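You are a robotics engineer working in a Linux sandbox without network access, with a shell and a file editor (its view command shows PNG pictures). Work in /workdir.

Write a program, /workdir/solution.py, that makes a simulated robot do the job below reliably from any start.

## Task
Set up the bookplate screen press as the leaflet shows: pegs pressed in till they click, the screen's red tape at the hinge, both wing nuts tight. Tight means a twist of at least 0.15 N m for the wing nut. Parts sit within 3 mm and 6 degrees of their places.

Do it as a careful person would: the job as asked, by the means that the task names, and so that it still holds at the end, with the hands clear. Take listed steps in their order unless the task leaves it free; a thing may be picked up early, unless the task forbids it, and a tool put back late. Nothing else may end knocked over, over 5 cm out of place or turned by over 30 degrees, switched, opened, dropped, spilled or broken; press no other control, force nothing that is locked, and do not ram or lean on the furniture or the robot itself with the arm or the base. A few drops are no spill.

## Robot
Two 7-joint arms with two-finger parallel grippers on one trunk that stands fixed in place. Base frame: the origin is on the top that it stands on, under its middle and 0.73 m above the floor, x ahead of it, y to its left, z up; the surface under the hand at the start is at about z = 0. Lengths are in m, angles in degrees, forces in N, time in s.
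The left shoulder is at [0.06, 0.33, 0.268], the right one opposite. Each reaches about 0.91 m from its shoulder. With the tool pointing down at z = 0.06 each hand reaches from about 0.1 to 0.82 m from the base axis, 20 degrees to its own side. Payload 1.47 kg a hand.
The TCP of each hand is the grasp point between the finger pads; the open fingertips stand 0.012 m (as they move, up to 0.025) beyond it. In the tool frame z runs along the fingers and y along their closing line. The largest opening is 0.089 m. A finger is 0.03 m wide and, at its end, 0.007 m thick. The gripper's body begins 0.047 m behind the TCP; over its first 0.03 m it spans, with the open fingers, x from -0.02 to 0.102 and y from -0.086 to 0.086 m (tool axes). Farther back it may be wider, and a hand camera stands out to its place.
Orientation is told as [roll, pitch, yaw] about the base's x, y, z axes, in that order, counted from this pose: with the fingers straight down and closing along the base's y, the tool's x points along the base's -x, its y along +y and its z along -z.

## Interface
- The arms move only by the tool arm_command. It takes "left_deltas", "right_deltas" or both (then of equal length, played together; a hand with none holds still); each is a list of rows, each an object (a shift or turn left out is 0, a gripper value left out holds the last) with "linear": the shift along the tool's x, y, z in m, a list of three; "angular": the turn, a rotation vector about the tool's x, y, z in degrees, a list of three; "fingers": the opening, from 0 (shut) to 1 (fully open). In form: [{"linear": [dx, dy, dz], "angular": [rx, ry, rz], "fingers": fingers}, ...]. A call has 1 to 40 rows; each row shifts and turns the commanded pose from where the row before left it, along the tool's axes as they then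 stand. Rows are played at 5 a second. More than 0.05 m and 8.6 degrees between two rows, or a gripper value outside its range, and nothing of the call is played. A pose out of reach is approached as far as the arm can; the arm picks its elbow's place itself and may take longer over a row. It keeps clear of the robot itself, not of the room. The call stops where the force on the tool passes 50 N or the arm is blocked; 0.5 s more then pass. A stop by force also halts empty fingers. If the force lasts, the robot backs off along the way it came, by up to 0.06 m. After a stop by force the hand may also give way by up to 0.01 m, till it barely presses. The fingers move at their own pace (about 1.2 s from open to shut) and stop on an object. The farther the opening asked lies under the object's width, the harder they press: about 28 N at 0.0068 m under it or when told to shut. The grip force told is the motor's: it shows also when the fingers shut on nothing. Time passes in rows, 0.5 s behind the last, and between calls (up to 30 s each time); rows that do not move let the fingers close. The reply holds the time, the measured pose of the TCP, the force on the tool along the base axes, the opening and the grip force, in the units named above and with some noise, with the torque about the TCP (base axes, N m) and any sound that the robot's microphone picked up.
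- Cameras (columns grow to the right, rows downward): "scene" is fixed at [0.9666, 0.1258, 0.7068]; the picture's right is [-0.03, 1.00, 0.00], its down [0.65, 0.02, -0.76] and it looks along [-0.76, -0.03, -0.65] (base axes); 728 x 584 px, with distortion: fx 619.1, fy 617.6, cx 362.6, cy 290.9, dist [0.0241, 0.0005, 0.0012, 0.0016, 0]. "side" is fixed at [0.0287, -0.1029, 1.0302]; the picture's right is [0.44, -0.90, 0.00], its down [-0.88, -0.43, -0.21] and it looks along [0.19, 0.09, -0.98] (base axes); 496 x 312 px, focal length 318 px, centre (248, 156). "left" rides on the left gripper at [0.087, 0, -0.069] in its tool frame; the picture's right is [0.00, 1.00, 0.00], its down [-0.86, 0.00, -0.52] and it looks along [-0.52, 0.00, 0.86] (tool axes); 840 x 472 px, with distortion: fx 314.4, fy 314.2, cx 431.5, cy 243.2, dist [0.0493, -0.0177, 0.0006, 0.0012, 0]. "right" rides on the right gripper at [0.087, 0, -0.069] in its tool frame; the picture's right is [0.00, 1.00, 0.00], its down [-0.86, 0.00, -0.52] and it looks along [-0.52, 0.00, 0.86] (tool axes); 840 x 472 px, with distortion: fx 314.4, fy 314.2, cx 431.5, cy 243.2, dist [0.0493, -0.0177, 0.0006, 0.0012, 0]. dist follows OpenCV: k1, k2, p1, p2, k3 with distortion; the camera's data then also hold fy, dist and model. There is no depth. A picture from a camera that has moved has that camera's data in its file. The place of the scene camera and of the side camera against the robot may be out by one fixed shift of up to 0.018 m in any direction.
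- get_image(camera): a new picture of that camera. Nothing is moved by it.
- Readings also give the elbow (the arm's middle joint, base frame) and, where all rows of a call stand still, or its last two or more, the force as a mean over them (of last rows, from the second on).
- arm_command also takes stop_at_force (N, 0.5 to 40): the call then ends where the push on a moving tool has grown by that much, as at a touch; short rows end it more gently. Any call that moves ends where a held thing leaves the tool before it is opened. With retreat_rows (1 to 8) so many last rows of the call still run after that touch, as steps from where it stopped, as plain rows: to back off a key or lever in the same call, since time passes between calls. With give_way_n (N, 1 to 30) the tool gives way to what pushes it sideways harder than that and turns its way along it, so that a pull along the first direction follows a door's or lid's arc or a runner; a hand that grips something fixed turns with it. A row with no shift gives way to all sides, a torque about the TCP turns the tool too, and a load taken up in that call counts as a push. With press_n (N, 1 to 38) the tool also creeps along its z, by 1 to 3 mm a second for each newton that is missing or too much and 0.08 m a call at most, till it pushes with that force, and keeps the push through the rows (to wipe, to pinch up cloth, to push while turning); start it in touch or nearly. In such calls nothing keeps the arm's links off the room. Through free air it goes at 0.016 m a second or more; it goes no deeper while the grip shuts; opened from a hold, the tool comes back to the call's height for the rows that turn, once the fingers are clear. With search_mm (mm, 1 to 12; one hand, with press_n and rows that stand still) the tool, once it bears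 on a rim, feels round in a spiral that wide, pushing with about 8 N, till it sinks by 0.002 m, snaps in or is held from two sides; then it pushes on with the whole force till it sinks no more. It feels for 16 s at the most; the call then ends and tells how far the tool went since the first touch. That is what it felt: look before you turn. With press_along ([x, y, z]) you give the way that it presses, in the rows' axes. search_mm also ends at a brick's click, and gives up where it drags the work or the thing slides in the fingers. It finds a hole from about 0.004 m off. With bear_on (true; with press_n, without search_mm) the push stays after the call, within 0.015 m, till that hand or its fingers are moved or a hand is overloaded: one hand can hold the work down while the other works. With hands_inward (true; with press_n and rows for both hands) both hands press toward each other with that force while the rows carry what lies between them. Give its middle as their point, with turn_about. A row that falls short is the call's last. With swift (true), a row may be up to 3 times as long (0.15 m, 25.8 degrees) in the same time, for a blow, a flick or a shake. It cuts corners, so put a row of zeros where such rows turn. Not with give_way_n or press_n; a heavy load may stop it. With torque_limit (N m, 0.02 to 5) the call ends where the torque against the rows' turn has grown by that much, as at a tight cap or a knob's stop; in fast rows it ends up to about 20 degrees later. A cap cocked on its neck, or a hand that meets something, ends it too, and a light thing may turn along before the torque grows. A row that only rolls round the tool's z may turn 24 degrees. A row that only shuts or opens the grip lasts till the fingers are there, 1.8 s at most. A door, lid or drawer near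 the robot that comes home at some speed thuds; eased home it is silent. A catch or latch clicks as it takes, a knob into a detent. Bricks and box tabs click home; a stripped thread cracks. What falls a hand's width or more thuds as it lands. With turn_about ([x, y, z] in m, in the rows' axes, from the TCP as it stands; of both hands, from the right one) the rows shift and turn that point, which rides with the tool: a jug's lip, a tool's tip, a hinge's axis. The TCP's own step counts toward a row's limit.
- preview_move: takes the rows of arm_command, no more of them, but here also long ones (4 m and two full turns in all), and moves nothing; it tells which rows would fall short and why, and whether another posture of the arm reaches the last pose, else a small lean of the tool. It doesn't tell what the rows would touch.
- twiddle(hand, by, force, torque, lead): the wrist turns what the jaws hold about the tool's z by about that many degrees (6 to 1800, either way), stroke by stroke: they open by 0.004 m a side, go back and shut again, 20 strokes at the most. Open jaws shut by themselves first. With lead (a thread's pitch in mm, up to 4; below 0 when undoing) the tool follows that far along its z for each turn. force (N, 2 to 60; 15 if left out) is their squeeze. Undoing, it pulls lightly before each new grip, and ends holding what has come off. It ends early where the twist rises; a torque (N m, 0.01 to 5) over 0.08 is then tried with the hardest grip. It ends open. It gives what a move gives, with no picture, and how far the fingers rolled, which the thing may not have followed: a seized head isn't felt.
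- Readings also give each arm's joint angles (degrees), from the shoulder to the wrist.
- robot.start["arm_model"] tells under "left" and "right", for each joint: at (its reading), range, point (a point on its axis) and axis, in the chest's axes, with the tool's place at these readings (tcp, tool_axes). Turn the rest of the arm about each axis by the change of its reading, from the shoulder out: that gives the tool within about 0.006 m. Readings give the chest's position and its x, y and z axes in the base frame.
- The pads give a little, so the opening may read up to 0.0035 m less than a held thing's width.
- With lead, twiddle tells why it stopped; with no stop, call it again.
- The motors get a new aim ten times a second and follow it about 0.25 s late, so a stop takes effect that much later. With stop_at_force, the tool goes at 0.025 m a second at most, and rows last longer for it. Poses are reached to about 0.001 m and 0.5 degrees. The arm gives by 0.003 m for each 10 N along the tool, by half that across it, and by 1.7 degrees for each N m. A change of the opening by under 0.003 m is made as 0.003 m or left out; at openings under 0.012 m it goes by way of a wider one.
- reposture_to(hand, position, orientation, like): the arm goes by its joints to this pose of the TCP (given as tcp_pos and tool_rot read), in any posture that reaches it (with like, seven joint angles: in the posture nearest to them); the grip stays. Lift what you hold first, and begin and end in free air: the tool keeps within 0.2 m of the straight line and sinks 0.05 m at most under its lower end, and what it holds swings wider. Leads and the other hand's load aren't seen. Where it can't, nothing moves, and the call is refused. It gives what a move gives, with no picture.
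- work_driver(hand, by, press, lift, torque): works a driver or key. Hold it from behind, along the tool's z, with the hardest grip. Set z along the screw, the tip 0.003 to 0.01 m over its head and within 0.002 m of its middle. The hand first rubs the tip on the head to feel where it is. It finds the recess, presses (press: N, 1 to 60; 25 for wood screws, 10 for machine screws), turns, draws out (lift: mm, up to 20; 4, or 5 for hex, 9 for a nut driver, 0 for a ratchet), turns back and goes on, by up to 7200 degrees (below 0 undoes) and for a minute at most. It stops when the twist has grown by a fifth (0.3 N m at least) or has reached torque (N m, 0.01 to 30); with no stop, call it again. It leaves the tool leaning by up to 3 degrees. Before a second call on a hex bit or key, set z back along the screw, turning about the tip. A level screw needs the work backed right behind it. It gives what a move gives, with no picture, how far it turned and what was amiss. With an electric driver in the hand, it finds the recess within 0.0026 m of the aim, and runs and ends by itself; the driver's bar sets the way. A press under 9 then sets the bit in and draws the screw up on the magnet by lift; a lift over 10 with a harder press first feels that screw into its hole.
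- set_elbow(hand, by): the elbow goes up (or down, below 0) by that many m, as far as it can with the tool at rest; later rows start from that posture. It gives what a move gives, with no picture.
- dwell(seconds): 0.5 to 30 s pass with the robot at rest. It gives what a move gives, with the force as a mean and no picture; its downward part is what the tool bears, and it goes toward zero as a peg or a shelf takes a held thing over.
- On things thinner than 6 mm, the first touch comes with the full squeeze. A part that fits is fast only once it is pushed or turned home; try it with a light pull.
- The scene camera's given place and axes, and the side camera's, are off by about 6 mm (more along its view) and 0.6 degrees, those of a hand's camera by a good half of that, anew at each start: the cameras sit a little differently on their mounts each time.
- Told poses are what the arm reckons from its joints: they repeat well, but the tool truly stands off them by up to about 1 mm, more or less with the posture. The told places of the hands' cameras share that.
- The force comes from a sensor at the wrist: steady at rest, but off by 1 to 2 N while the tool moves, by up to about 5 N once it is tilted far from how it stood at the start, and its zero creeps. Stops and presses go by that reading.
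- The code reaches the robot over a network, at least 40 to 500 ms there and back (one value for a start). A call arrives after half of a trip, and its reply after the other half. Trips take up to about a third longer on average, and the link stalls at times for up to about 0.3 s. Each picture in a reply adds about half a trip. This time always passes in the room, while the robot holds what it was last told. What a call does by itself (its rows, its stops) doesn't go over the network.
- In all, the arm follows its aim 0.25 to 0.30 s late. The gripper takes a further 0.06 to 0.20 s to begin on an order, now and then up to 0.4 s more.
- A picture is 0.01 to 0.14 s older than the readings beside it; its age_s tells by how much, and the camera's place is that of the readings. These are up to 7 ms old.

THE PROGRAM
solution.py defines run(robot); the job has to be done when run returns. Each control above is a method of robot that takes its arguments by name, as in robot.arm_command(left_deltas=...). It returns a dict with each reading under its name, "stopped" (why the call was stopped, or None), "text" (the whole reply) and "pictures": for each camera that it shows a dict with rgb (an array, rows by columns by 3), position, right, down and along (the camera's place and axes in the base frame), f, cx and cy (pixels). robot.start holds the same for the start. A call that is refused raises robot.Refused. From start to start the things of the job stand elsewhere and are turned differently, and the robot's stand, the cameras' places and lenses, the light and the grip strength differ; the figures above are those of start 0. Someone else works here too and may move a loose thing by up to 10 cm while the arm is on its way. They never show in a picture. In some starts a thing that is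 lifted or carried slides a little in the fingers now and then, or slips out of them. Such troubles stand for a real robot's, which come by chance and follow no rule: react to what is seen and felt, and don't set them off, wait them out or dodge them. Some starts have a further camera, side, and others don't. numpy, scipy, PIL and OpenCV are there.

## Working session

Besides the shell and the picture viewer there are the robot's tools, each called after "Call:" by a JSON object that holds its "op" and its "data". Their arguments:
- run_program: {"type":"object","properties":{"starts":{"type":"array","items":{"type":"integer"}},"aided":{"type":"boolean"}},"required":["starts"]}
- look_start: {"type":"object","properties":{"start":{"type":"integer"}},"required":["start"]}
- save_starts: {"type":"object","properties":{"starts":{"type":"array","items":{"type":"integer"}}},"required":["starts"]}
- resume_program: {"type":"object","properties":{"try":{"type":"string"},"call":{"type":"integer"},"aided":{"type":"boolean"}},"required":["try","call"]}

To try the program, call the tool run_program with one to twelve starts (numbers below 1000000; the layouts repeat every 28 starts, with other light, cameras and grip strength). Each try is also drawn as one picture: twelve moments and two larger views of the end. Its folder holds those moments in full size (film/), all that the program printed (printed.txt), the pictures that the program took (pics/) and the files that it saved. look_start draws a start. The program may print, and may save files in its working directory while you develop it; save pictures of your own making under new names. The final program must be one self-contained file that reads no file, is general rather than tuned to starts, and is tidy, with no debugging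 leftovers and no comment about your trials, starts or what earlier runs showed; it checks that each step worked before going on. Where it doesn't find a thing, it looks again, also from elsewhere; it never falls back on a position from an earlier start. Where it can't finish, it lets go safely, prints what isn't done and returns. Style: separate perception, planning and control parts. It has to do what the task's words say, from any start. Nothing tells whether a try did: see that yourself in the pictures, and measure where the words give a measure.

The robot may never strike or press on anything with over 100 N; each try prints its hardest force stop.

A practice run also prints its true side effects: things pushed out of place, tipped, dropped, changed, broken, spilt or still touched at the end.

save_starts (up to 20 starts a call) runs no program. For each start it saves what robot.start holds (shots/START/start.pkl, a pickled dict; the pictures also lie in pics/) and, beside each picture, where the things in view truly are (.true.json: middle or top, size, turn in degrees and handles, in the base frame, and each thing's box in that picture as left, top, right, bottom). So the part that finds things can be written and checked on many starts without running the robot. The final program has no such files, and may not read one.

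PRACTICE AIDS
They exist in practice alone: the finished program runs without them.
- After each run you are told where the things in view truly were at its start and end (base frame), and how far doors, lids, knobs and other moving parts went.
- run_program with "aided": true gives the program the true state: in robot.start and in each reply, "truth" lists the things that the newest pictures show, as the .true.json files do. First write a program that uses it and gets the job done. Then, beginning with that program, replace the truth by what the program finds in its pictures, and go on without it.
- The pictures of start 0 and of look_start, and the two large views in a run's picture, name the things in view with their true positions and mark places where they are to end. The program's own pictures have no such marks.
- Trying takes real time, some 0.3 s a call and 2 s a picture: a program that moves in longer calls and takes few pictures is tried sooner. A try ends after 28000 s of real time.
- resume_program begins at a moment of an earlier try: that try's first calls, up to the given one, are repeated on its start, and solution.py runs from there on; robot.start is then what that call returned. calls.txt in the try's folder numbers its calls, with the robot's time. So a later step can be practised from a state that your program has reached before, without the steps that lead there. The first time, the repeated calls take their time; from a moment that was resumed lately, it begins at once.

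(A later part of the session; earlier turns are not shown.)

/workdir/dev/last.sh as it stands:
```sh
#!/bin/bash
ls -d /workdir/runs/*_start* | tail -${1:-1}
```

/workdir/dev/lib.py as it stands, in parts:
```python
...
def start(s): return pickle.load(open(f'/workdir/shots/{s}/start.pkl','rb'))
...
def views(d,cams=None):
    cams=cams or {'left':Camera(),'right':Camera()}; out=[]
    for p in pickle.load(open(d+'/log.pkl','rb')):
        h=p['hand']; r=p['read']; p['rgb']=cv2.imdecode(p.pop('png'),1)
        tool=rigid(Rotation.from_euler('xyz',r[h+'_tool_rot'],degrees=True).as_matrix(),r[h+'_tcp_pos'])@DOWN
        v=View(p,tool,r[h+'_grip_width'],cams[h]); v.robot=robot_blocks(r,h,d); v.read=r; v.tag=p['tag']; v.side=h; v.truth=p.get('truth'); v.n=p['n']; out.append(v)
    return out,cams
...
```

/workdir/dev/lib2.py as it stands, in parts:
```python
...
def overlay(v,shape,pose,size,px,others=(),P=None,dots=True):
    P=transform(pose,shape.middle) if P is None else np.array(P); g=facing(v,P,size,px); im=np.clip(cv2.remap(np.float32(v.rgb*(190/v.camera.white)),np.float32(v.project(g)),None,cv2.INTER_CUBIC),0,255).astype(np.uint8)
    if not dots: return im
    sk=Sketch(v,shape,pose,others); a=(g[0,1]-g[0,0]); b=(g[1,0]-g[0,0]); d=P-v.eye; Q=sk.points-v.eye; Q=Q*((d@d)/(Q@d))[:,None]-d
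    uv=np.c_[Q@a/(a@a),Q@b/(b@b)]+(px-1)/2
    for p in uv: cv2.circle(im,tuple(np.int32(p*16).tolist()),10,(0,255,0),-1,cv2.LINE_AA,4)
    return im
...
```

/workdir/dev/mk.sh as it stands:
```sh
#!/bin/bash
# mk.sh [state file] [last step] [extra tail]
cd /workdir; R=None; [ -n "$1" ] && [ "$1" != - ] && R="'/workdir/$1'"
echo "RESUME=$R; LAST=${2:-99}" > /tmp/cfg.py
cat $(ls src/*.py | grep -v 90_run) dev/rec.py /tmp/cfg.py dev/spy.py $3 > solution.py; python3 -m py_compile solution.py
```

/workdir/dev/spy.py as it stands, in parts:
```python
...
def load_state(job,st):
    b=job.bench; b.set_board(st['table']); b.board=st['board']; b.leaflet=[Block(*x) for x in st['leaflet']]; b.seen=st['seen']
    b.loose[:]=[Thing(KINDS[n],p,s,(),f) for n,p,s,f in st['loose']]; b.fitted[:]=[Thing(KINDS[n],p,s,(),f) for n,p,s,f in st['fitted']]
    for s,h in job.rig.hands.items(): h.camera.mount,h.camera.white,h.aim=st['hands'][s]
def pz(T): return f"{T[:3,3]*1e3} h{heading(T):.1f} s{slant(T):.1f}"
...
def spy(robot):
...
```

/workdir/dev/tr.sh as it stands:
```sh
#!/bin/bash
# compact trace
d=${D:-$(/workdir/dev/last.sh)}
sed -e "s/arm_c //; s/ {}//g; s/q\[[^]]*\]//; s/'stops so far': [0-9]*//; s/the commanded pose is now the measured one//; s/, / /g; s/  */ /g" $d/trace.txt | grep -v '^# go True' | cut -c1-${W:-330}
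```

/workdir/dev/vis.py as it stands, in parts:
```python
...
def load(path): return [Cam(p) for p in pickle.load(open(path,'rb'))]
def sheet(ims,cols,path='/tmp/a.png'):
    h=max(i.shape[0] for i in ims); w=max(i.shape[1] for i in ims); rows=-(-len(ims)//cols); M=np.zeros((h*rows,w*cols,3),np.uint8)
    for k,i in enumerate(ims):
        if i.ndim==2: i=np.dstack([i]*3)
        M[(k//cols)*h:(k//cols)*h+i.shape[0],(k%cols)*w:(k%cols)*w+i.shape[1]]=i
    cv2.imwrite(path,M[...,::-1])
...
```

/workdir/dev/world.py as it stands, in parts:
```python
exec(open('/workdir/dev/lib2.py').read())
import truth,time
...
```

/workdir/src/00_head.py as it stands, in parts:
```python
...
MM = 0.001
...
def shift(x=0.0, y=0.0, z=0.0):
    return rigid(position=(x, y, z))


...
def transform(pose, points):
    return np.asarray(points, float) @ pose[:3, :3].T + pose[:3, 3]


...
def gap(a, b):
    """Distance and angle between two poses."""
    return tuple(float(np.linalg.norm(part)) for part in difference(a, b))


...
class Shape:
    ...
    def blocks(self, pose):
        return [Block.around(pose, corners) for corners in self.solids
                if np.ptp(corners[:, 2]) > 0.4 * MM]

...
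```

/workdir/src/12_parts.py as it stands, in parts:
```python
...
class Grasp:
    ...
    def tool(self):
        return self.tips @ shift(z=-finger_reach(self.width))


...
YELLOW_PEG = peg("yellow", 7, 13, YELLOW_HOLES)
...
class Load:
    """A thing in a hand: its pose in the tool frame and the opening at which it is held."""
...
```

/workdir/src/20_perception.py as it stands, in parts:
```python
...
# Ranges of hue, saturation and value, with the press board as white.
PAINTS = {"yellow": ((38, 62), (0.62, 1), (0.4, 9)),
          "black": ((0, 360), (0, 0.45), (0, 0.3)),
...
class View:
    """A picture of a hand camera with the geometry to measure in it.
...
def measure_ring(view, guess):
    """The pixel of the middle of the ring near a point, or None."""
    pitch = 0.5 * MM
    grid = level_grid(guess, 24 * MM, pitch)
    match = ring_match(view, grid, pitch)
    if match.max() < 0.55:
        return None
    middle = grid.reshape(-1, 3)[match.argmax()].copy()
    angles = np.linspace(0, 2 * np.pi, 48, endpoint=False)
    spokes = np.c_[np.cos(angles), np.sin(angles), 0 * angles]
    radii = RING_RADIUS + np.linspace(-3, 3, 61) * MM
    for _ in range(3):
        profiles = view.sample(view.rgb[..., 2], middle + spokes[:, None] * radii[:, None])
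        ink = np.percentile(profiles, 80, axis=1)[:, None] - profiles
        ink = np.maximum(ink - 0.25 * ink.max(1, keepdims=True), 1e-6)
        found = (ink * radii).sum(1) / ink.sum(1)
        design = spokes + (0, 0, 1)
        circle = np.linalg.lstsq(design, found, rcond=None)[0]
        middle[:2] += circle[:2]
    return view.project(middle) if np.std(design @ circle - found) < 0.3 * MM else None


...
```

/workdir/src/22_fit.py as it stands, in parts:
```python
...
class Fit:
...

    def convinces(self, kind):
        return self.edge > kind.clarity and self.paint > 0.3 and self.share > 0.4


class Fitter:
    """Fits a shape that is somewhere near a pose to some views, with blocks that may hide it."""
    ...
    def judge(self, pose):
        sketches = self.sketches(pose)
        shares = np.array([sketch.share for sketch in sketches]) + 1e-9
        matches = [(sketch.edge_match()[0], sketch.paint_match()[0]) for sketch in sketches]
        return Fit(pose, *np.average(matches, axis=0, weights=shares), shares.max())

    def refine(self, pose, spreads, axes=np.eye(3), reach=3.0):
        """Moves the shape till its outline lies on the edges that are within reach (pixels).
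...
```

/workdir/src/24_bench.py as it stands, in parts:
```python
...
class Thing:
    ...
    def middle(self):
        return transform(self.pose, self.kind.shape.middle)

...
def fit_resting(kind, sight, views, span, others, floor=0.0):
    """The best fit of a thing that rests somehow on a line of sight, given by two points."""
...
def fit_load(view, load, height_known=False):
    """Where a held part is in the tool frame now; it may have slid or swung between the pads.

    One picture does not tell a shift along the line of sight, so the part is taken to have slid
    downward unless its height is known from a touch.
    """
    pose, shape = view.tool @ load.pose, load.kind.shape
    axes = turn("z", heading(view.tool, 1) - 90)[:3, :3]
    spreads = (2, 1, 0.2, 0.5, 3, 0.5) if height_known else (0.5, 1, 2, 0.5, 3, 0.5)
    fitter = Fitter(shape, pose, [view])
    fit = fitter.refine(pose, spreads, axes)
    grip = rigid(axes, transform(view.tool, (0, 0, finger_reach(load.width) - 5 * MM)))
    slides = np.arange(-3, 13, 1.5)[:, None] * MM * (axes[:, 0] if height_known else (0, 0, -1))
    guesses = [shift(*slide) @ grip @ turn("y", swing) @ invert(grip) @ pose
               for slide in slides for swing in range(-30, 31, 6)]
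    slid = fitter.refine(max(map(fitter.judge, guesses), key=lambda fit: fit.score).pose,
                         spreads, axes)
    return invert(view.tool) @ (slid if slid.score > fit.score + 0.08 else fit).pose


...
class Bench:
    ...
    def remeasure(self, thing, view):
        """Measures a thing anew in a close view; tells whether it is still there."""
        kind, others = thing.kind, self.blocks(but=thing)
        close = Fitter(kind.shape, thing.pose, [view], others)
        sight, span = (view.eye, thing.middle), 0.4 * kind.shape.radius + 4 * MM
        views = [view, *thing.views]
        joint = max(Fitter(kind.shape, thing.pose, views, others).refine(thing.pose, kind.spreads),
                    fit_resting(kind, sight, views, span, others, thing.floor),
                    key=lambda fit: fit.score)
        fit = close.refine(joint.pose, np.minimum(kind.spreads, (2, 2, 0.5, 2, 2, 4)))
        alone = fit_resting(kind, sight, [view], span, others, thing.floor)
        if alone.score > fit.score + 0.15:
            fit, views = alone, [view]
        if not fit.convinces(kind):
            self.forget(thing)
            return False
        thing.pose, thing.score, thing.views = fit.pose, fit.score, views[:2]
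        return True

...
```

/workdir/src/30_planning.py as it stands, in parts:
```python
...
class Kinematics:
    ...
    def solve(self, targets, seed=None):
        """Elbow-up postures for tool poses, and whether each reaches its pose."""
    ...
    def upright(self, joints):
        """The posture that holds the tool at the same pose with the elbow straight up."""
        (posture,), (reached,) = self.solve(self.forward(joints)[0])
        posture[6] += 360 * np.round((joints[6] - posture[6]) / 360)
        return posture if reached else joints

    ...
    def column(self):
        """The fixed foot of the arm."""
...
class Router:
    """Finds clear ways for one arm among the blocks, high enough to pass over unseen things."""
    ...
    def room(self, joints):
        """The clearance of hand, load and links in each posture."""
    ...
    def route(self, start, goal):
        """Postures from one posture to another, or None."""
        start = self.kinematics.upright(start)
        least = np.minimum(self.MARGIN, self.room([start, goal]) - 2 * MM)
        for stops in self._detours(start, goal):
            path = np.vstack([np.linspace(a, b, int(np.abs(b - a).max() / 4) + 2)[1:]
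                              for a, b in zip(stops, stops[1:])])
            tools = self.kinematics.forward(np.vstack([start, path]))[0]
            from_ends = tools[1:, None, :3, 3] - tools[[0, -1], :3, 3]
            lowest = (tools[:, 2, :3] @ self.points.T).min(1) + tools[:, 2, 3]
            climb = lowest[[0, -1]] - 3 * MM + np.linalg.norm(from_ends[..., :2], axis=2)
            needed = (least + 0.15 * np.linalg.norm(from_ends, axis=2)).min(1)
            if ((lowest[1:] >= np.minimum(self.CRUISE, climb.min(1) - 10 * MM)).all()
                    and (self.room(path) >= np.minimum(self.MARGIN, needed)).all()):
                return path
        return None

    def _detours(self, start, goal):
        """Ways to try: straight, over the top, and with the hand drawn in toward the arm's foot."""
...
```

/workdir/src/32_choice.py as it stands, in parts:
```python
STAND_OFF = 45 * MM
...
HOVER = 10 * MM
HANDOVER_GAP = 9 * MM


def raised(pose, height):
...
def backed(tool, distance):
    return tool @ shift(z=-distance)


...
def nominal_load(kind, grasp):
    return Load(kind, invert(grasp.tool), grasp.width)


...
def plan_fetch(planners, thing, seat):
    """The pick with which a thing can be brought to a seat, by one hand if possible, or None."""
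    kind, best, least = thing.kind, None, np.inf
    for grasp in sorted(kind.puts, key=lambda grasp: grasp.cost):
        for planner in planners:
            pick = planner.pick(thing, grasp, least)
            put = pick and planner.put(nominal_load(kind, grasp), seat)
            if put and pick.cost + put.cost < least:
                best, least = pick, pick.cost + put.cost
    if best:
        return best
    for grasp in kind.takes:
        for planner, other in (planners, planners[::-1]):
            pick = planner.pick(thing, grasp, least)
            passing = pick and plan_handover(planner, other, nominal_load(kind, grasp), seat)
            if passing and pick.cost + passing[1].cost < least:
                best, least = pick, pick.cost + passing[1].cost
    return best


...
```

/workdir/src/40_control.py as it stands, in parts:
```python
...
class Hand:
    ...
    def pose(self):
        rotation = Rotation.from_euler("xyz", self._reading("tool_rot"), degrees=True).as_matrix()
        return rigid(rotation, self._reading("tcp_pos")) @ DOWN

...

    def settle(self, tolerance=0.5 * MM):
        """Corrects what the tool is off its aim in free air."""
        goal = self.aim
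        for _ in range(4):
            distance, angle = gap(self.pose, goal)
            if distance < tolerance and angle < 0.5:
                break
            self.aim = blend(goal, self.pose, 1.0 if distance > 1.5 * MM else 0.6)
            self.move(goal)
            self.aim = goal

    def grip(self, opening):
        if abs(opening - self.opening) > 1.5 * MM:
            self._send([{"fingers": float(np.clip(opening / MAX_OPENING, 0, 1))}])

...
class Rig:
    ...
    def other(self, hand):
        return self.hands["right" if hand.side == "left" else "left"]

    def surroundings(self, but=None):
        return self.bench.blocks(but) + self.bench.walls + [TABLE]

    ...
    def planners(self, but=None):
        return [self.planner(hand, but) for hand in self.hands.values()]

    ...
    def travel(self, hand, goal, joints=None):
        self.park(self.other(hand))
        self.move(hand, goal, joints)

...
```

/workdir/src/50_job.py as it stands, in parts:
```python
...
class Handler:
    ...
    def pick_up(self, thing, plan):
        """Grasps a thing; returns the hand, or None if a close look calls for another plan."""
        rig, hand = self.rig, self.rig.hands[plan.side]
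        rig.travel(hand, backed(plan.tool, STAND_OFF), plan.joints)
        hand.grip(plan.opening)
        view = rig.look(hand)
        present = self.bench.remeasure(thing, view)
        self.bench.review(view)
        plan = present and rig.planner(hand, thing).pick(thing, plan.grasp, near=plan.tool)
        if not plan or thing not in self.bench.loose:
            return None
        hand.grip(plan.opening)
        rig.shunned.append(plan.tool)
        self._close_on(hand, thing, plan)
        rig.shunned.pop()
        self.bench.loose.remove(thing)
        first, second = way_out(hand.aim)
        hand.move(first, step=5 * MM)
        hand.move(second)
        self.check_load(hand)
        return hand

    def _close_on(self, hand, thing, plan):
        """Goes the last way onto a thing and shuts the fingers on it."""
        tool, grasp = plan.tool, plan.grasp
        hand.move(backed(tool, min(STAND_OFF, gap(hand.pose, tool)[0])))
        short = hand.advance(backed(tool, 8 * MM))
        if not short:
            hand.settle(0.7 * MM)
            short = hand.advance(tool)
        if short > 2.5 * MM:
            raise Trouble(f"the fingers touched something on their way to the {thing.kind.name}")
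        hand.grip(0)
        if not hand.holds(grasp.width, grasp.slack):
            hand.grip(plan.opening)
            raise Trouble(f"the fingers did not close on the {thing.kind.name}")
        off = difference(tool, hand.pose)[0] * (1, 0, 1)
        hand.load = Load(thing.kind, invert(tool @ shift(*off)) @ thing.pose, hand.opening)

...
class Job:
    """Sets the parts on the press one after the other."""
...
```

Call:
{"op": "run_program", "data": {"starts": [0], "aided": true}}

```text
start 0: the program ran to its end; ended at 213 s after 130 calls; force stops 0; side effects: none; picture: runs/018_start0/film.png
truly, at the start (base frame, m): teal platen middle [0.218, 0.487, 0.006], turned -98.0 degrees; bookplate screen middle [0.411, 0.36, 0.01], turned -90.0 degrees; red clamp jaw middle [0.102, 0.18, 0.005], turned -146.0 degrees; white spacer middle [0.499, -0.184, 0.005], turned -28.0 degrees; red clamp jaw middle [0.19, 0.162, 0.005], turned -69.0 degrees; white spacer middle [0.194, 0.081, 0.005], turned 175.0 degrees; small squeegee middle [0.384, -0.07, 0.026], turned -94.0 degrees; yellow register peg middle [0.302, -0.049, 0.016], turned -95.0 degrees; yellow register peg middle [0.298, -0.093, 0.016], turned -95.0 degrees; yellow register peg middle [0.172, -0.217, 0.007], turned -94.0 degrees; black rest peg middle [0.254, -0.067, 0.016], turned -95.0 degrees; black rest peg middle [0.136, -0.044, 0.008], turned 10.0 degrees; wing nut middle [0.483, -0.033, 0.01], turned -74.0 degrees; wing nut middle [0.405, -0.156, 0.007], turned -163.0 degrees; hinge bar middle [0.427, 0.13, 0.034], turned to -0.0 degrees (shut 0.0, open 70.0); leaflet middle [0.625, 0.13, 0.133], turned -92.0 degrees
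truly, at the end (base frame, m): teal platen middle [0.218, 0.487, 0.006], turned -98.0 degrees; bookplate screen middle [0.411, 0.36, 0.01], turned -90.0 degrees; red clamp jaw middle [0.102, 0.18, 0.005], turned -146.0 degrees; white spacer middle [0.499, -0.184, 0.005], turned -28.0 degrees; red clamp jaw middle [0.19, 0.162, 0.005], turned -69.0 degrees; white spacer middle [0.194, 0.081, 0.005], turned 175.0 degrees; small squeegee middle [0.384, -0.07, 0.026], turned -94.0 degrees; yellow register peg middle [0.302, -0.049, 0.016], turned -95.0 degrees; yellow register peg middle [0.372, 0.155, 0.022], turned 83.0 degrees; yellow register peg middle [0.172, -0.217, 0.007], turned -94.0 degrees; black rest peg middle [0.254, -0.067, 0.016], turned -95.0 degrees; black rest peg middle [0.136, -0.044, 0.008], turned 10.0 degrees; wing nut middle [0.483, -0.033, 0.01], turned -74.0 degrees; wing nut middle [0.405, -0.156, 0.007], turned -163.0 degrees; hinge bar middle [0.427, 0.13, 0.034], turned to -0.0 degrees (shut 0.0, open 70.0); screen press board middle [0.356, 0.12, 0.02], turned -90.0 degrees
truly, parts that move: hinge bar turns from 0 (shut) to 70 (open) degrees: -0 at the start, -0 to -0 on the way, -0 at the end
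yellow peg 2: there is no clear way for the left hand
^^^^^^^^^^^^^^^^^
  File "solution.py", line 1799, in travel
    self.move(hand, goal, joints)
    ~~~~~~~~~^^^^^^^^^^^^^^^^^^^^
  File "solution.py", line 1790, in move
    raise Trouble(f"there is no clear way for the {hand.side} hand")
<run_path>.Trouble: there is no clear way for the left hand

During handling of the above exception, another exception occurred:

Traceback (most recent call last):
  File "solution.py", line 2261, in run
    if not job.attempt(name,action): P('GAVE UP',name); break
           ~~~~~~~~~~~^^^^^^^^^^^^^
  File "solution.py", line 2031, in attempt
    self.recover()
    ~~~~~~~~~~~~^^
  File "solution.py", line 2175, in recover
    raise SystemExit
SystemExit

real 193s cpu 31s
```

```bash
cd /workdir && cat > dev/nt.sh <<'E'
#!/bin/bash
# notes of a run
d=${D:-$(/workdir/dev/last.sh)}
grep '^#' $d/trace.txt | sed -e 's/  */ /g; s/\[ /[/g; s/ \]/]/g; s/^# //; s/ cpu0\.[0-9]//' | grep -v '^discover missing:$' | cut -c1-${W:-220}
E
chmod +x dev/nt.sh; W=600 dev/nt.sh; W=200 dev/tr.sh | tail -48 | grep -v '^#'
```

```text
STEP 0 finding the press and its parts
discover screen[411. 360. 10.]1.22 platen[218. 487. 6.]1.41 jaw[189. 163. 5.]1.19 jaw[101. 181. 5.]1.15 yellow peg[302. -49. 15.]1.24 yellow peg[298. -93. 15.]1.19 yellow peg[171. -217. 7.]1.09 black peg[254. -67. 16.]1.13 black peg[136. -43. 8.]1.06 peg rack[287. -116. 11.]1.14 jaw rest[257. 351. 13.]1.31 spacer[193. 82. 5.]1.41 spacer[498. -184. 5.]1.36 wing nut[405. -156. 7.]0.98 wing nut[483. -33. 9.]0.87 squeegee[384. -70. 26.]1.22 missing: cpu14.2
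STATE 0 call 83
STEP 1 yellow peg 1
PICK yellow peg [302.1 -49. 15.2] left cost0.0 slant0 open28
forget yellow peg [302.1 -49. 15.2]
remeasure yellow peg False [0. 0. 0.][0. 0. 0.] sc1.24>1.24 TRUE d[0.1 -0. -0.8] y-95.0 t0
discover missing:yellow peg
PICK yellow peg [298. -93.3 15.5] left cost0.0 slant0 open28
remeasure yellow peg True [0.2 0.2 -0.1][0.1 -0.3 1.2] sc1.19>1.27 TRUE d[0.2 -0.2 -0.7] y-95.0 t0
discover missing:yellow peg cpu1.0
fit_load yellow peg (False,) [0.1 0. 0.8][0.1 2.1 0.] TRUE d[-0.5 -0.1 0.5] y83.0 t1
measure_board [0.1 -0.4 -0.1][-0. 0. 0.1] [457. 129.7 0.5] h0.1 s0.0 e0.69
lower limit5.0 above6.1 off[-0.4 -0.1] F[1. -0.2 6.] click0
lower limit32.0 above1.0 off[-0.6 0.2] F[0.8 -1.8 13.9] click1
STATE 1 call 130
STEP 2 yellow peg 2
PICK yellow peg [171.1 -216.7 6.9] left cost0.5 slant0 open20
PRINT yellow peg 2: there is no clear way for the left hand
93 172.6 l 1 p[298.2 -93.4 89.1] r[0.4 -0.5 1.1] F[0.3 -0.4 0.3] M[0.06 0.03 -0.01] w28.1/0.0 
94 174.7 l 8 {'stop_at_force': 8.0} p[298. -93.2 51.9] r[0.4 -0.5 1.1] F[0.2 -0.5 0.2] M[0.07 0.01 0.0] w28.1/0.1 
95 175.7 l 2 {'stop_at_force': 8.0} p[298.4 -93.3 43.9] r[0.4 -0.5 1.1] F[0.2 -0.2 -0.1] M[0.03 0.0 0.01] w28.1/0.0 
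96 177.1 l 1 p[298.4 -93.3 43.8] r[0.4 -0.5 1.1] F[0.1 -0.3 0.0] M[0.04 -0.01 0.01] w14.1/27.9 
97 178.5 l 4 p[298.1 -92.7 60.5] r[0.4 -0.5 1.1] F[0.2 -0.3 0.1] M[0.05 0.04 -0.01] w14.1/28.5 
98 179.2 l 1 p[297.8 -93.1 89. ] r[0.4 -0.5 1.1] F[0.4 -0.4 0.0] M[0.06 0.05 0.0] w14.1/27.4 
99 187.8 l 39 p[372.5 155. 70.8] r[-0.2 -0.2 179.8] F[0.2 -0.3 0.2] M[0.05 0.03 0.0] w14.1/27.6 
100 188.9 dwell l 0 p[372.4 154.8 71.1] r[-0.2 -0.2 179.7] F[0.2 -0.3 0.1] M[0.04 0.03 0.0] w14.1/27.3 
101 PIC l #19
102 190.3 l 1 p[373.4 155. 62.9] r[-0.1 -2.2 179.7] F[0.4 -0.3 0.0] M[0.05 0.05 -0.02] w14.1/27.8 
103 191.1 l 1 p[373.1 154.9 63. ] r[-0.1 -2.2 179.7] F[0.2 -0.2 0.1] M[0.02 0.02 -0.01] w14.1/27.6 
104 191.8 l 1 p[373.2 153.8 61.7] r[-0.1 -2.2 -179.8] F[0.3 -0.3 0.1] M[0.03 0.03 -0.01] w14.1/27.9 
105 192.6 l 1 p[373.2 155.1 61.8] r[-0.1 -2.2 -179.8] F[0.2 -0.5 -0.1] M[0.08 0.02 -0.01] w14.1/27.3 
106 193.4 l 1 p[373.4 153.8 62.8] r[-0.1 -2.1 -179.8] F[0.4 -0.5 0.3] M[0.07 0.05 -0.01] w14.1/27.9 
107 194.5 dwell l 0 p[373.3 153.9 62.7] r[-0.1 -2.2 -179.8] F[0.3 -0.3 0.4] M[0.04 0.04 -0.01] w14.1/27.9 
108 195.3 l 1 p[373.2 155.2 60.8] r[-0.1 -2.2 -179.8] F[0.2 -0.5 0.0] M[0.07 0.03 0.0] w14.1/27.8 
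109 196.1 l 1 p[372.5 154.5 58.5] r[-0.2 -2.1 -179.8] F[0.4 0.4 1.4] M[0.07 0.03 0.0] w14.1/28.4 
110 196.8 l 1 p[372.6 154.5 58.2] r[-0.2 -2.2 -179.8] F[-0.2 0.2 2.7] M[0.07 0.05 0.0] w14.1/27.8 
111 197.6 l 1 p[372.7 154.6 57.7] r[-0.1 -2.0 -179.7] F[0.8 0.6 3.8] M[0.1 0.04 0.0] w14.1/27.6 
112 198.4 l 1 p[372.7 154.8 57.4] r[0.0 -2.0 -179.8] F[0.2 -1.0 4.8] M[0.02 0.03 0.0] w14.1/27.6 
113 199.2 l 1 p[372.7 154.6 56.6] r[0.0 -1.8 -179.8] F[1.4 -0.7 5.3] M[0.05 0.01 0.01] w14.1/27.8 
114 200.0 l 1 p[372.5 154.5 55.8] r[0.0 -1.8 -179.8] F[1.3 -0.5 6.4] M[0.05 0.0 0.0] w14.1/27.3 
115 200.8 l 1 p[372.5 154.5 55.4] r[0.1 -1.8 -179.9] F[0.4 -1.9 8.4] M[0.02 0.06 0.0] w14.1/27.9 
116 201.6 l 1 p[372.5 154.5 54.9] r[0.0 -1.9 -179.8] F[0.1 0.0 9.9] M[0.06 0.05 0.0] w14.1/27.9 
117 202.4 l 1 p[372.4 154.5 54.6] r[0.1 -1.7 -179.8] F[0.6 -1.2 12.0] M[0.04 0.04 -0.01] w14.1/27.9 
118 203.1 l 1 p[372.4 154.8 54.1] r[0.1 -1.7 -179.8] F[0.0 -0.7 14.0] M[0.02 0.06 0.0] w14.1/27.9 
119 203.9 l 1 p[372.3 154.8 54.1] r[0.1 -1.5 -179.8] F[1.3 -0.4 14.2] M[0.05 0.03 0.0] w14.1/27.9 
120 204.7 l 1 p[372.3 154.7 53.6] r[0.1 -1.5 -179.8] F[0.4 0.1 16.9] M[0.07 0.07 -0.01] w14.1/27.8 
121 205.5 l 1 p[371.9 154.7 51.5] r[0.1 -1.5 -179.8] F[1.1 -0.1 14.1] M[0.03 0.01 -0.01] w14.1/28.1 
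122 206.3 l 1 p[372.3 154.8 50.7] r[0.3 -1.5 -179.8] F[1.1 -2.1 14.3] M[-0.02 0.02 -0.01] w14.1/28.1 {'heard': 'snap'}
123 207.1 l 1 p[372.5 154.6 50.7] r[0.0 -1.9 -179.7] F[3.1 -0.5 -0.4] M[0.05 -0.09 0.0] w14.1/27.5 
124 207.8 l 1 p[372.8 154.5 50.7] r[-0.2 -2.3 -179.8] F[-2.3 0.0 4.3] M[0.07 0.06 0.0] w14.1/27.7 
125 208.6 l 1 p[372.7 154.6 50.7] r[-0.1 -2.2 -179.8] F[0.1 -0.4 0.6] M[0.06 -0.02 0.01] w14.1/28.2 
126 209.6 l 1 p[372.7 154.6 50.6] r[-0.1 -2.2 -179.8] F[0.1 -0.4 0.2] M[0.06 0.01 0.0] w21.7/0.0 
127 210.6 l 2 p[372. 154.5 60.9] r[-0.1 -2.1 -179.8] F[0.4 -0.5 0.3] M[0.07 0.05 -0.01] w21.7/0.0 
128 211.4 l 1 p[371.5 154.5 95.9] r[-0.1 -2.1 -179.8] F[0.6 -0.5 0.1] M[0.07 0.07 -0.01] w21.7/0.0 
129 212.6 dwell l 0 p[371.8 154.4 95.7] r[-0.1 -2.2 -179.8] F[0.3 -0.3 0.1] M[0.04 0.03 -0.01] w21.7/0.0 
130 PIC l #20
```

```bash
cd /workdir && cat > dev/lib3.py <<'E'
exec(open('/workdir/dev/lib2.py').read())
import subprocess,time
exec(open('/workdir/dev/spy.py').read())
def last(): return '/workdir/'+subprocess.check_output('/workdir/dev/last.sh').decode().strip().replace('/workdir/','')
class FakeRobot:
    Refused=KeyError
    def __init__(s,st): s.start=st
def restore(d,k):
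    st=pickle.load(open(f'{d}/state{k}.pkl','rb')); job=Job(FakeRobot({**start(int(d.split('start')[-1])%28),**st['start']})); load_state(job,st); return job
class Pics:
    def __init__(s,d,job): s.d=d; s.log=pickle.load(open(d+'/log.pkl','rb')); s.job=job
    def __getitem__(s,i):
        p=dict(s.log[i]); h=p['hand']; r=p['read']; p['rgb']=cv2.imdecode(p.pop('png'),1); H=s.job.rig.hands[h]; O=s.job.rig.other(H); H.reply=O.reply=r
        v=View(p,H.pose,H.opening,H.camera,O.blocks+H.kinematics.column()); v.read=r; v.tag=p['tag']; v.side=h; v.truth=p.get('truth'); v.n=p['n']; return v
def near(b,x,y): return min(b.loose,key=lambda t:np.hypot(t.middle[0]*1e3-x,t.middle[1]*1e3-y))
E
cat > /tmp/t.py <<'E'
exec(open('/workdir/dev/lib3.py').read())
d=last(); job=restore(d,0); b=job.bench; P=Pics(d,job); v=P[17]; th=near(b,302,-49); print(v.tool[:3,3]*1e3)
F=Fitter(th.kind.shape,th.pose,[v],b.blocks(th)); f=F.refine(th.pose,th.kind.spreads); print(f.edge,f.paint,f.share,f.pose[:3,3]*1e3)
v2=P[19]
sheet([v.rgb,overlay(v,th.kind.shape,f.pose,.05,472,b.blocks(th)),v2.rgb,overlay(v2,th.kind.shape,shift(.3724,.1548,.0405),.05,472,dots=False)],2)
job=restore(d,1); b=job.bench; P=Pics(d,job); P[20]; rig=job.rig; th=near(b,171,-217); H=rig.hands['left']
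p=plan_fetch(rig.planners(th),th,b.board@YELLOW_PEG.seats[1]); g=H.kinematics.solve(backed(p.tool,STAND_OFF),p.joints)[0][0]
R=Router(H.kinematics,rig.surroundings()+rig.other(H).blocks,.022); print(p.side,H.joints,g,R.room([H.joints,g]))
for stops in list(R._detours(H.kinematics.upright(H.joints),g))[:4]:
    path=np.vstack([np.linspace(a,b_,int(np.abs(b_-a).max()/4)+2)[1:] for a,b_ in zip(stops,stops[1:])]); print((R.room(path)*1e3).round()[::2])
E
python3 /tmp/t.py
```

```text
[302.3 -48.9  88.7]
0.8028099016692415 0.29760741868974483 0.9122807027543859 [301.3 -49.3  13.5]
left [ 13.6  -7.2  15.6 148.5   4.4  40.4  25.8] [ 79.   30.7   0.  101.9   0.   47.3 -16.5] [0. 0.]
[35. 30. 38. 19. 50. 36. 14.]
[37. 50. 43. 50. 50. 50. 50. 14. 14.]
[37. 45. 50. 50. 50. 50. 50. 50. 50. 50. 50. 50. 50. 23. 34. 47. 50. 50. 34. 16. 11. 13.]
[37. 45. 50. 50. 50. 50. 50. 50. 50. 50. 50. 50. 50. 23. 34. 47. 50. 50. 34. 16. 11. 13.]
```

View /tmp/a.png

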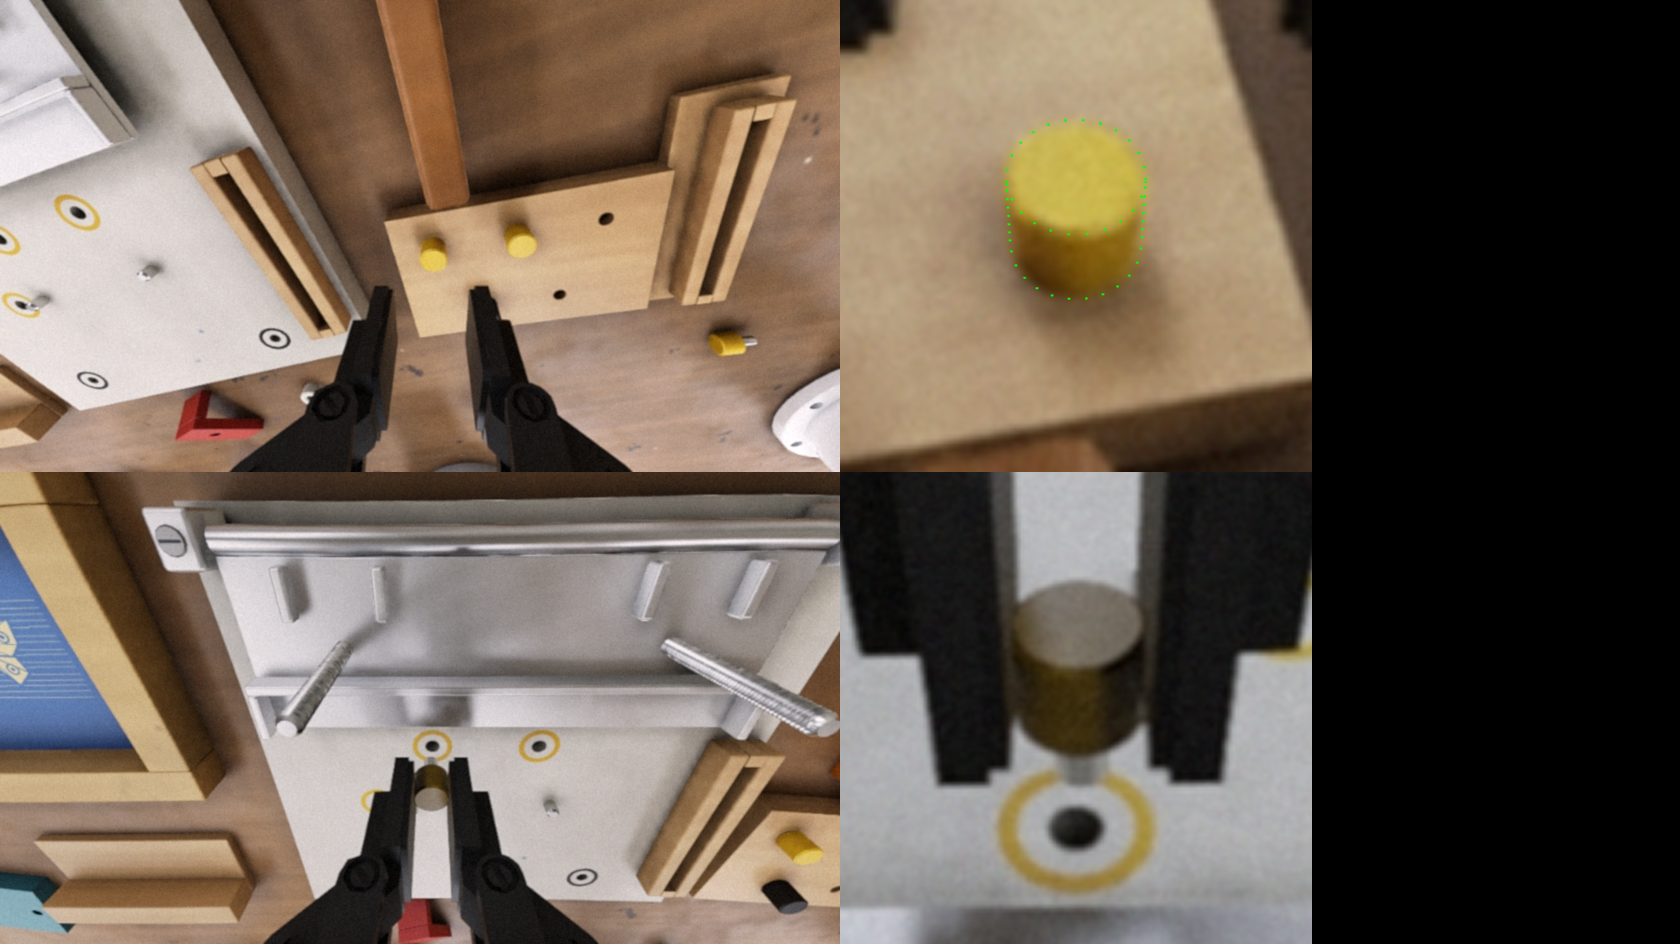

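```bash
cd /workdir && cat > dev/ed.py <<'E'
def sub(path,*pairs):
    p='/workdir/'+path; s=open(p).read()
    for a,b in zip(pairs[::2],pairs[1::2]):
        assert s.count(a)==1,(path,s.count(a),a[:80]); s=s.replace(a,b)
    open(p,'w').write(s)
E
python3 - <<'E'
import sys; sys.path.insert(0,'/workdir/dev')
from ed import sub
sub('src/22_fit.py','''    def convinces(self, kind):
        return self.edge > kind.clarity and self.paint > 0.3 and self.share > 0.4''','''    def convinces(self, kind, expected=False):
        """Whether a thing of that kind is there; colour counts for less where it is expected."""
        return (self.edge > kind.clarity and self.paint > (0.05 if expected else 0.3)
                and self.share > 0.4)''')
sub('src/20_perception.py','''PAINTS = {"yellow": ((38, 62), (0.62, 1), (0.4, 9)),''','''PAINTS = {"yellow": ((42, 62), (0.55, 1), (0.3, 9)),''')
sub('src/24_bench.py','''        if not fit.convinces(kind):
            self.forget''','''        if not fit.convinces(kind, expected=True):
            self.forget''','''    fit = fitter.refine(pose, spreads, axes)
''','''    fit = fitter.refine(pose, np.minimum(spreads, (2, 1, 2, 0.5, 0.7, 0.5)), axes)
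''')
sub('src/30_planning.py','''        for stops in self._detours(start, goal):
''','''        for care, stops in ((care, stops) for care in (1, 0.4)
                            for stops in self._detours(start, goal)):
''','''                    and (self.room(path) >= np.minimum(self.MARGIN, needed)).all()):''','''                    and (self.room(path) >= np.minimum(needed, care * np.minimum(self.MARGIN, needed))).all()):''')
sub('src/32_choice.py',"kind, best, least = thing.kind, None, np.inf","kind, best, least = thing.kind, None, DEAREST","HANDOVER_GAP = 9 * MM\n","HANDOVER_GAP = 9 * MM\nDEAREST = 3.0\n")
sub('src/40_control.py',"def settle(self, tolerance=0.5 * MM):","def settle(self, tolerance=0.8 * MM):","        for _ in range(4):\n            distance, angle = gap(self.pose, goal)","        for _ in range(3):\n            distance, angle = gap(self.pose, goal)")
sub('src/50_job.py',"hand.settle(0.7 * MM)","hand.settle(1.0 * MM)",'''        rig.travel(hand, backed(plan.tool, STAND_OFF), plan.joints)
        hand.grip(plan.opening)
''','''        rig.shunned.append(plan.tool)
        rig.travel(hand, backed(plan.tool, STAND_OFF), plan.joints)
        rig.shunned.pop()
        hand.grip(plan.opening)
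''')
E
dev/mk.sh runs/018_start0/state0.pkl
```

```text
(no output)
```

Call:
{"op": "resume_program", "data": {"try": "018_start0", "call": 83, "aided": true}}

```text
start 0: the program ran to its end; ended at 308 s after 174 calls; force stops 0; side effects: sp stop1 is still touched; picture: runs/019_start0/film.png
truly, at the start (base frame, m): teal platen middle [0.218, 0.487, 0.006], turned -98.0 degrees; bookplate screen middle [0.411, 0.36, 0.01], turned -90.0 degrees; red clamp jaw middle [0.102, 0.18, 0.005], turned -146.0 degrees; white spacer middle [0.499, -0.184, 0.005], turned -28.0 degrees; red clamp jaw middle [0.19, 0.162, 0.005], turned -69.0 degrees; white spacer middle [0.194, 0.081, 0.005], turned 175.0 degrees; small squeegee middle [0.384, -0.07, 0.026], turned -94.0 degrees; yellow register peg middle [0.302, -0.049, 0.016], turned -95.0 degrees; yellow register peg middle [0.298, -0.093, 0.016], turned -95.0 degrees; yellow register peg middle [0.172, -0.217, 0.007], turned -94.0 degrees; black rest peg middle [0.254, -0.067, 0.016], turned -95.0 degrees; black rest peg middle [0.136, -0.044, 0.008], turned 10.0 degrees; wing nut middle [0.483, -0.033, 0.01], turned -74.0 degrees; wing nut middle [0.405, -0.156, 0.007], turned -163.0 degrees; hinge bar middle [0.427, 0.13, 0.034], turned to -0.0 degrees (shut 0.0, open 70.0); leaflet middle [0.625, 0.13, 0.133], turned -92.0 degrees
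truly, at the end (base frame, m): teal platen middle [0.218, 0.487, 0.006], turned -98.0 degrees; bookplate screen middle [0.411, 0.36, 0.01], turned -90.0 degrees; red clamp jaw middle [0.102, 0.18, 0.005], turned -146.0 degrees; white spacer middle [0.499, -0.184, 0.005], turned -28.0 degrees; red clamp jaw middle [0.19, 0.162, 0.005], turned -69.0 degrees; white spacer middle [0.194, 0.081, 0.005], turned 175.0 degrees; small squeegee middle [0.384, -0.07, 0.026], turned -94.0 degrees; yellow register peg middle [0.302, -0.049, 0.016], turned -95.0 degrees; yellow register peg middle [0.372, 0.157, 0.035], turned 84.0 degrees; yellow register peg middle [0.172, -0.217, 0.007], turned -94.0 degrees; black rest peg middle [0.254, -0.067, 0.016], turned -95.0 degrees; black rest peg middle [0.136, -0.044, 0.008], turned 10.0 degrees; wing nut middle [0.483, -0.033, 0.01], turned -74.0 degrees; wing nut middle [0.405, -0.156, 0.007], turned -163.0 degrees; hinge bar middle [0.427, 0.13, 0.034], turned to -0.0 degrees (shut 0.0, open 70.0); screen press board middle [0.356, 0.12, 0.02], turned -90.0 degrees
truly, parts that move: hinge bar turns from 0 (shut) to 70 (open) degrees: -0 at the start, -0 to -0 on the way, -0 at the end
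yellow peg 1: the yellow peg did not go into its place
on.py", line 2033, in attempt
    action()
    ~~~~~~^^
  File "solution.py", line 2042, in install
    plan = self.seat(hand, seat)
  File "solution.py", line 2111, in seat
    raise Trouble(f"the {kind.name} did not go into its place")
<run_path>.Trouble: the yellow peg did not go into its place

During handling of the above exception, another exception occurred:

Traceback (most recent call last):
  File "solution.py", line 2267, in run
    if not job.attempt(name,action): P('GAVE UP',name); break
           ~~~~~~~~~~~^^^^^^^^^^^^^
  File "solution.py", line 2037, in attempt
    self.recover()
    ~~~~~~~~~~~~^^
  File "solution.py", line 2181, in recover
    raise SystemExit
SystemExit

real 156s cpu 10s
```

```bash
cd /workdir && dev/nt.sh | head -120
```

```text
STEP 1 yellow peg 1
PICK yellow peg [302.1 -49. 15.2] left cost0.0 slant0 open28
forget yellow peg [302.1 -49. 15.2]
remeasure yellow peg False [0. 0. 0.][0. 0. 0.] sc1.24>1.24 TRUE d[0.1 -0. -0.8] y-95.0 t0
discover missing:yellow peg
PICK yellow peg [298. -93.3 15.5] left cost0.0 slant0 open28
remeasure yellow peg True [0.1 0.1 -0.1][0. -0.3 -0.9] sc1.19>1.19 TRUE d[0.1 -0.3 -0.7] y-95.0 t0
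discover yellow peg[302. -49. 15.]1.13 missing:
fit_load yellow peg (False,) [0. -0.3 1.6][-0.1 1.9 -0.] TRUE d[0.1 0.1 0.7] y85.0 t0
measure_board [-0. -0.3 0.1][-0. 0. 0.1] [456.9 129.8 0.7] h0.1 s0.0 e0.72
lower limit5.0 above7.6 off[0.2 0.7] F[0. -0.6 5.2] click0
fit_load yellow peg (True,) [-2. 0.2 -0.][-0. -0.1 0.] TRUE d[2.2 0.2 3.1] y85.0 t2
measure_board [0.1 -0.1 1.][-0. 0. -0.] [457.1 129.7 1.] h0.1 s0.0 e0.66
lower limit5.0 above12.7 off[0.6 -0.4] F[-0.7 1.8 6.9] click0
lower limit5.0 above9.4 off[-0.2 0.4] F[0. -0.7 6.1] click0
lower limit5.0 above12.3 off[0.4 -0.1] F[-1.4 1.5 6.7] click0
lower limit5.0 above8.7 off[0.3 -0.3] F[1.1 -0.5 5.3] click0
lower limit5.0 above8.8 off[-0.1 1.2] F[-0.4 -0.4 5.1] click0
lower limit5.0 above8.9 off[0. -0.4] F[0.7 0. 6.5] click0
lower limit5.0 above9.0 off[0.3 0.3] F[0.7 0.1 5.8] click0
fit_load yellow peg (True,) [-3.9 0.1 0.4][0.1 11.2 0.] TRUE d[5. -0.1 4.2] y84.0 t3
measure_board [-0.1 0.1 0.7][-0. 0. 0.] [457. 129.9 0.7] h0.1 s0.0 e0.68
lower limit5.0 above12.0 off[0.5 0.1] F[-1. 2.2 5.2] click0
lower limit5.0 above12.1 off[0.4 0.3] F[-2.4 2.8 6.3] click0
lower limit5.0 above12.2 off[0.2 -0.4] F[-1.8 1. 5.9] click0
lower limit5.0 above12.3 off[0.5 -0.1] F[-1.7 0.7 5.8] click0
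lower limit5.0 above12.1 off[0.2 -0.4] F[-1.9 0.8 5.4] click0
lower limit5.0 above12.3 off[0.2 0.2] F[-0.6 -0.5 7.] click0
lower limit5.0 above12.4 off[0. -0.] F[-2.9 0.4 5.8] click0
fit_load yellow peg (True,) [7.1 0.5 -0.4][0.1 -4.7 0.] TRUE d[-1. -0.8 -0.6] y84.0 t8
measure_board [-0.1 0.1 0.9][-0. -0. 0.] [456.9 129.9 0.9] h0.1 s0.0 e0.64
lower limit5.0 above8.6 off[-0. 0.2] F[1. -0.5 5.9] click0
lower limit5.0 above9.0 off[0.4 -0.2] F[-1.3 0.2 5.3] click0
lower limit5.0 above9.0 off[0.1 -0.2] F[-0.7 -0.2 8.1] click0
lower limit5.0 above9.0 off[0.3 0.2] F[-1.4 0.7 5.7] click0
lower limit5.0 above8.9 off[0.2 -0.1] F[-0.7 0.1 8.] click0
lower limit5.0 above9.0 off[-0.4 -0.] F[-2. -0.1 9.5] click0
PRINT yellow peg 1: the yellow peg did not go into its place
```

```bash
cd /workdir && cat > /tmp/t.py <<'E'
exec(open('/workdir/dev/lib3.py').read())
d=last(); job=restore('/workdir/runs/018_start0',0); b=job.bench; P=Pics(d,job); v=P[0]; th=near(b,302,-49); K=th.kind
others=b.blocks(th)
def sh(f): print(f.edge.round(2),f.paint.round(2),f.share,pz(f.pose))
sh(Fitter(K.shape,th.pose,[v],others).refine(th.pose,K.spreads)); sh(fit_resting(K,(v.eye,th.middle),[v],.009,others))
v=P[2]; ims=[]
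T=nominal_load(K,K.puts[0]).pose
for pose in (v.tool@T, v.tool@fit_load(v,Load(K,T,.014))):
    sh(Fitter(K.shape,pose,[v]).judge(pose)); ims.append(overlay(v,K.shape,pose,.036,560,P=transform(v.tool@T,K.shape.middle)))
ims.append(overlay(v,K.shape,pose,.036,560,P=transform(v.tool@T,K.shape.middle),dots=False))
sheet([np.uint8(255*(i/255.)**.6) for i in ims],3); print(T[:3,3]*1e3, [t for t in v.truth if 'yellow' in t['name']], v.tool[:3,3]*1e3)
E
python3 /tmp/t.py
```

```text
0.77 0.37 0.9122807027543859 [301.4 -49.3  13.5] h-0.4 s0.1
0.65 1.0 0.100000001 [296.8 -52.8   7. ] h-140.3 s90.0
0.12 0.27 0.4666666676666667 [372.5 154.8  40.5] h180.0 s0.3
0.67 0.31 0.46774193648387097 [372.4 155.1  42.5] h-180.0 s1.5
[ 0.   0.  30.4] [{'name': 'yellow register peg', 'centre': [0.302, -0.049, 0.016], 'size': [0.014, 0.014, 0.023], 'yaw': -95.0, 'tilt': 0, 'foot_top_z': [0.004, 0.027]}, {'name': 'yellow register peg', 'centre': [0.372, 0.155, 0.043], 'size': [0.014, 0.014, 0.023], 'yaw': 85.0, 'tilt': 0, 'foot_top_z': [0.031, 0.054]}, {'name': 'yellow register peg', 'centre': [0.172, -0.217, 0.007], 'size': [0.014, 0.014, 0.023], 'yaw': -94.0, 'tilt': 90, 'foot_top_z': [0.0, 0.014]}] [372.6 154.9  70.9]
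```

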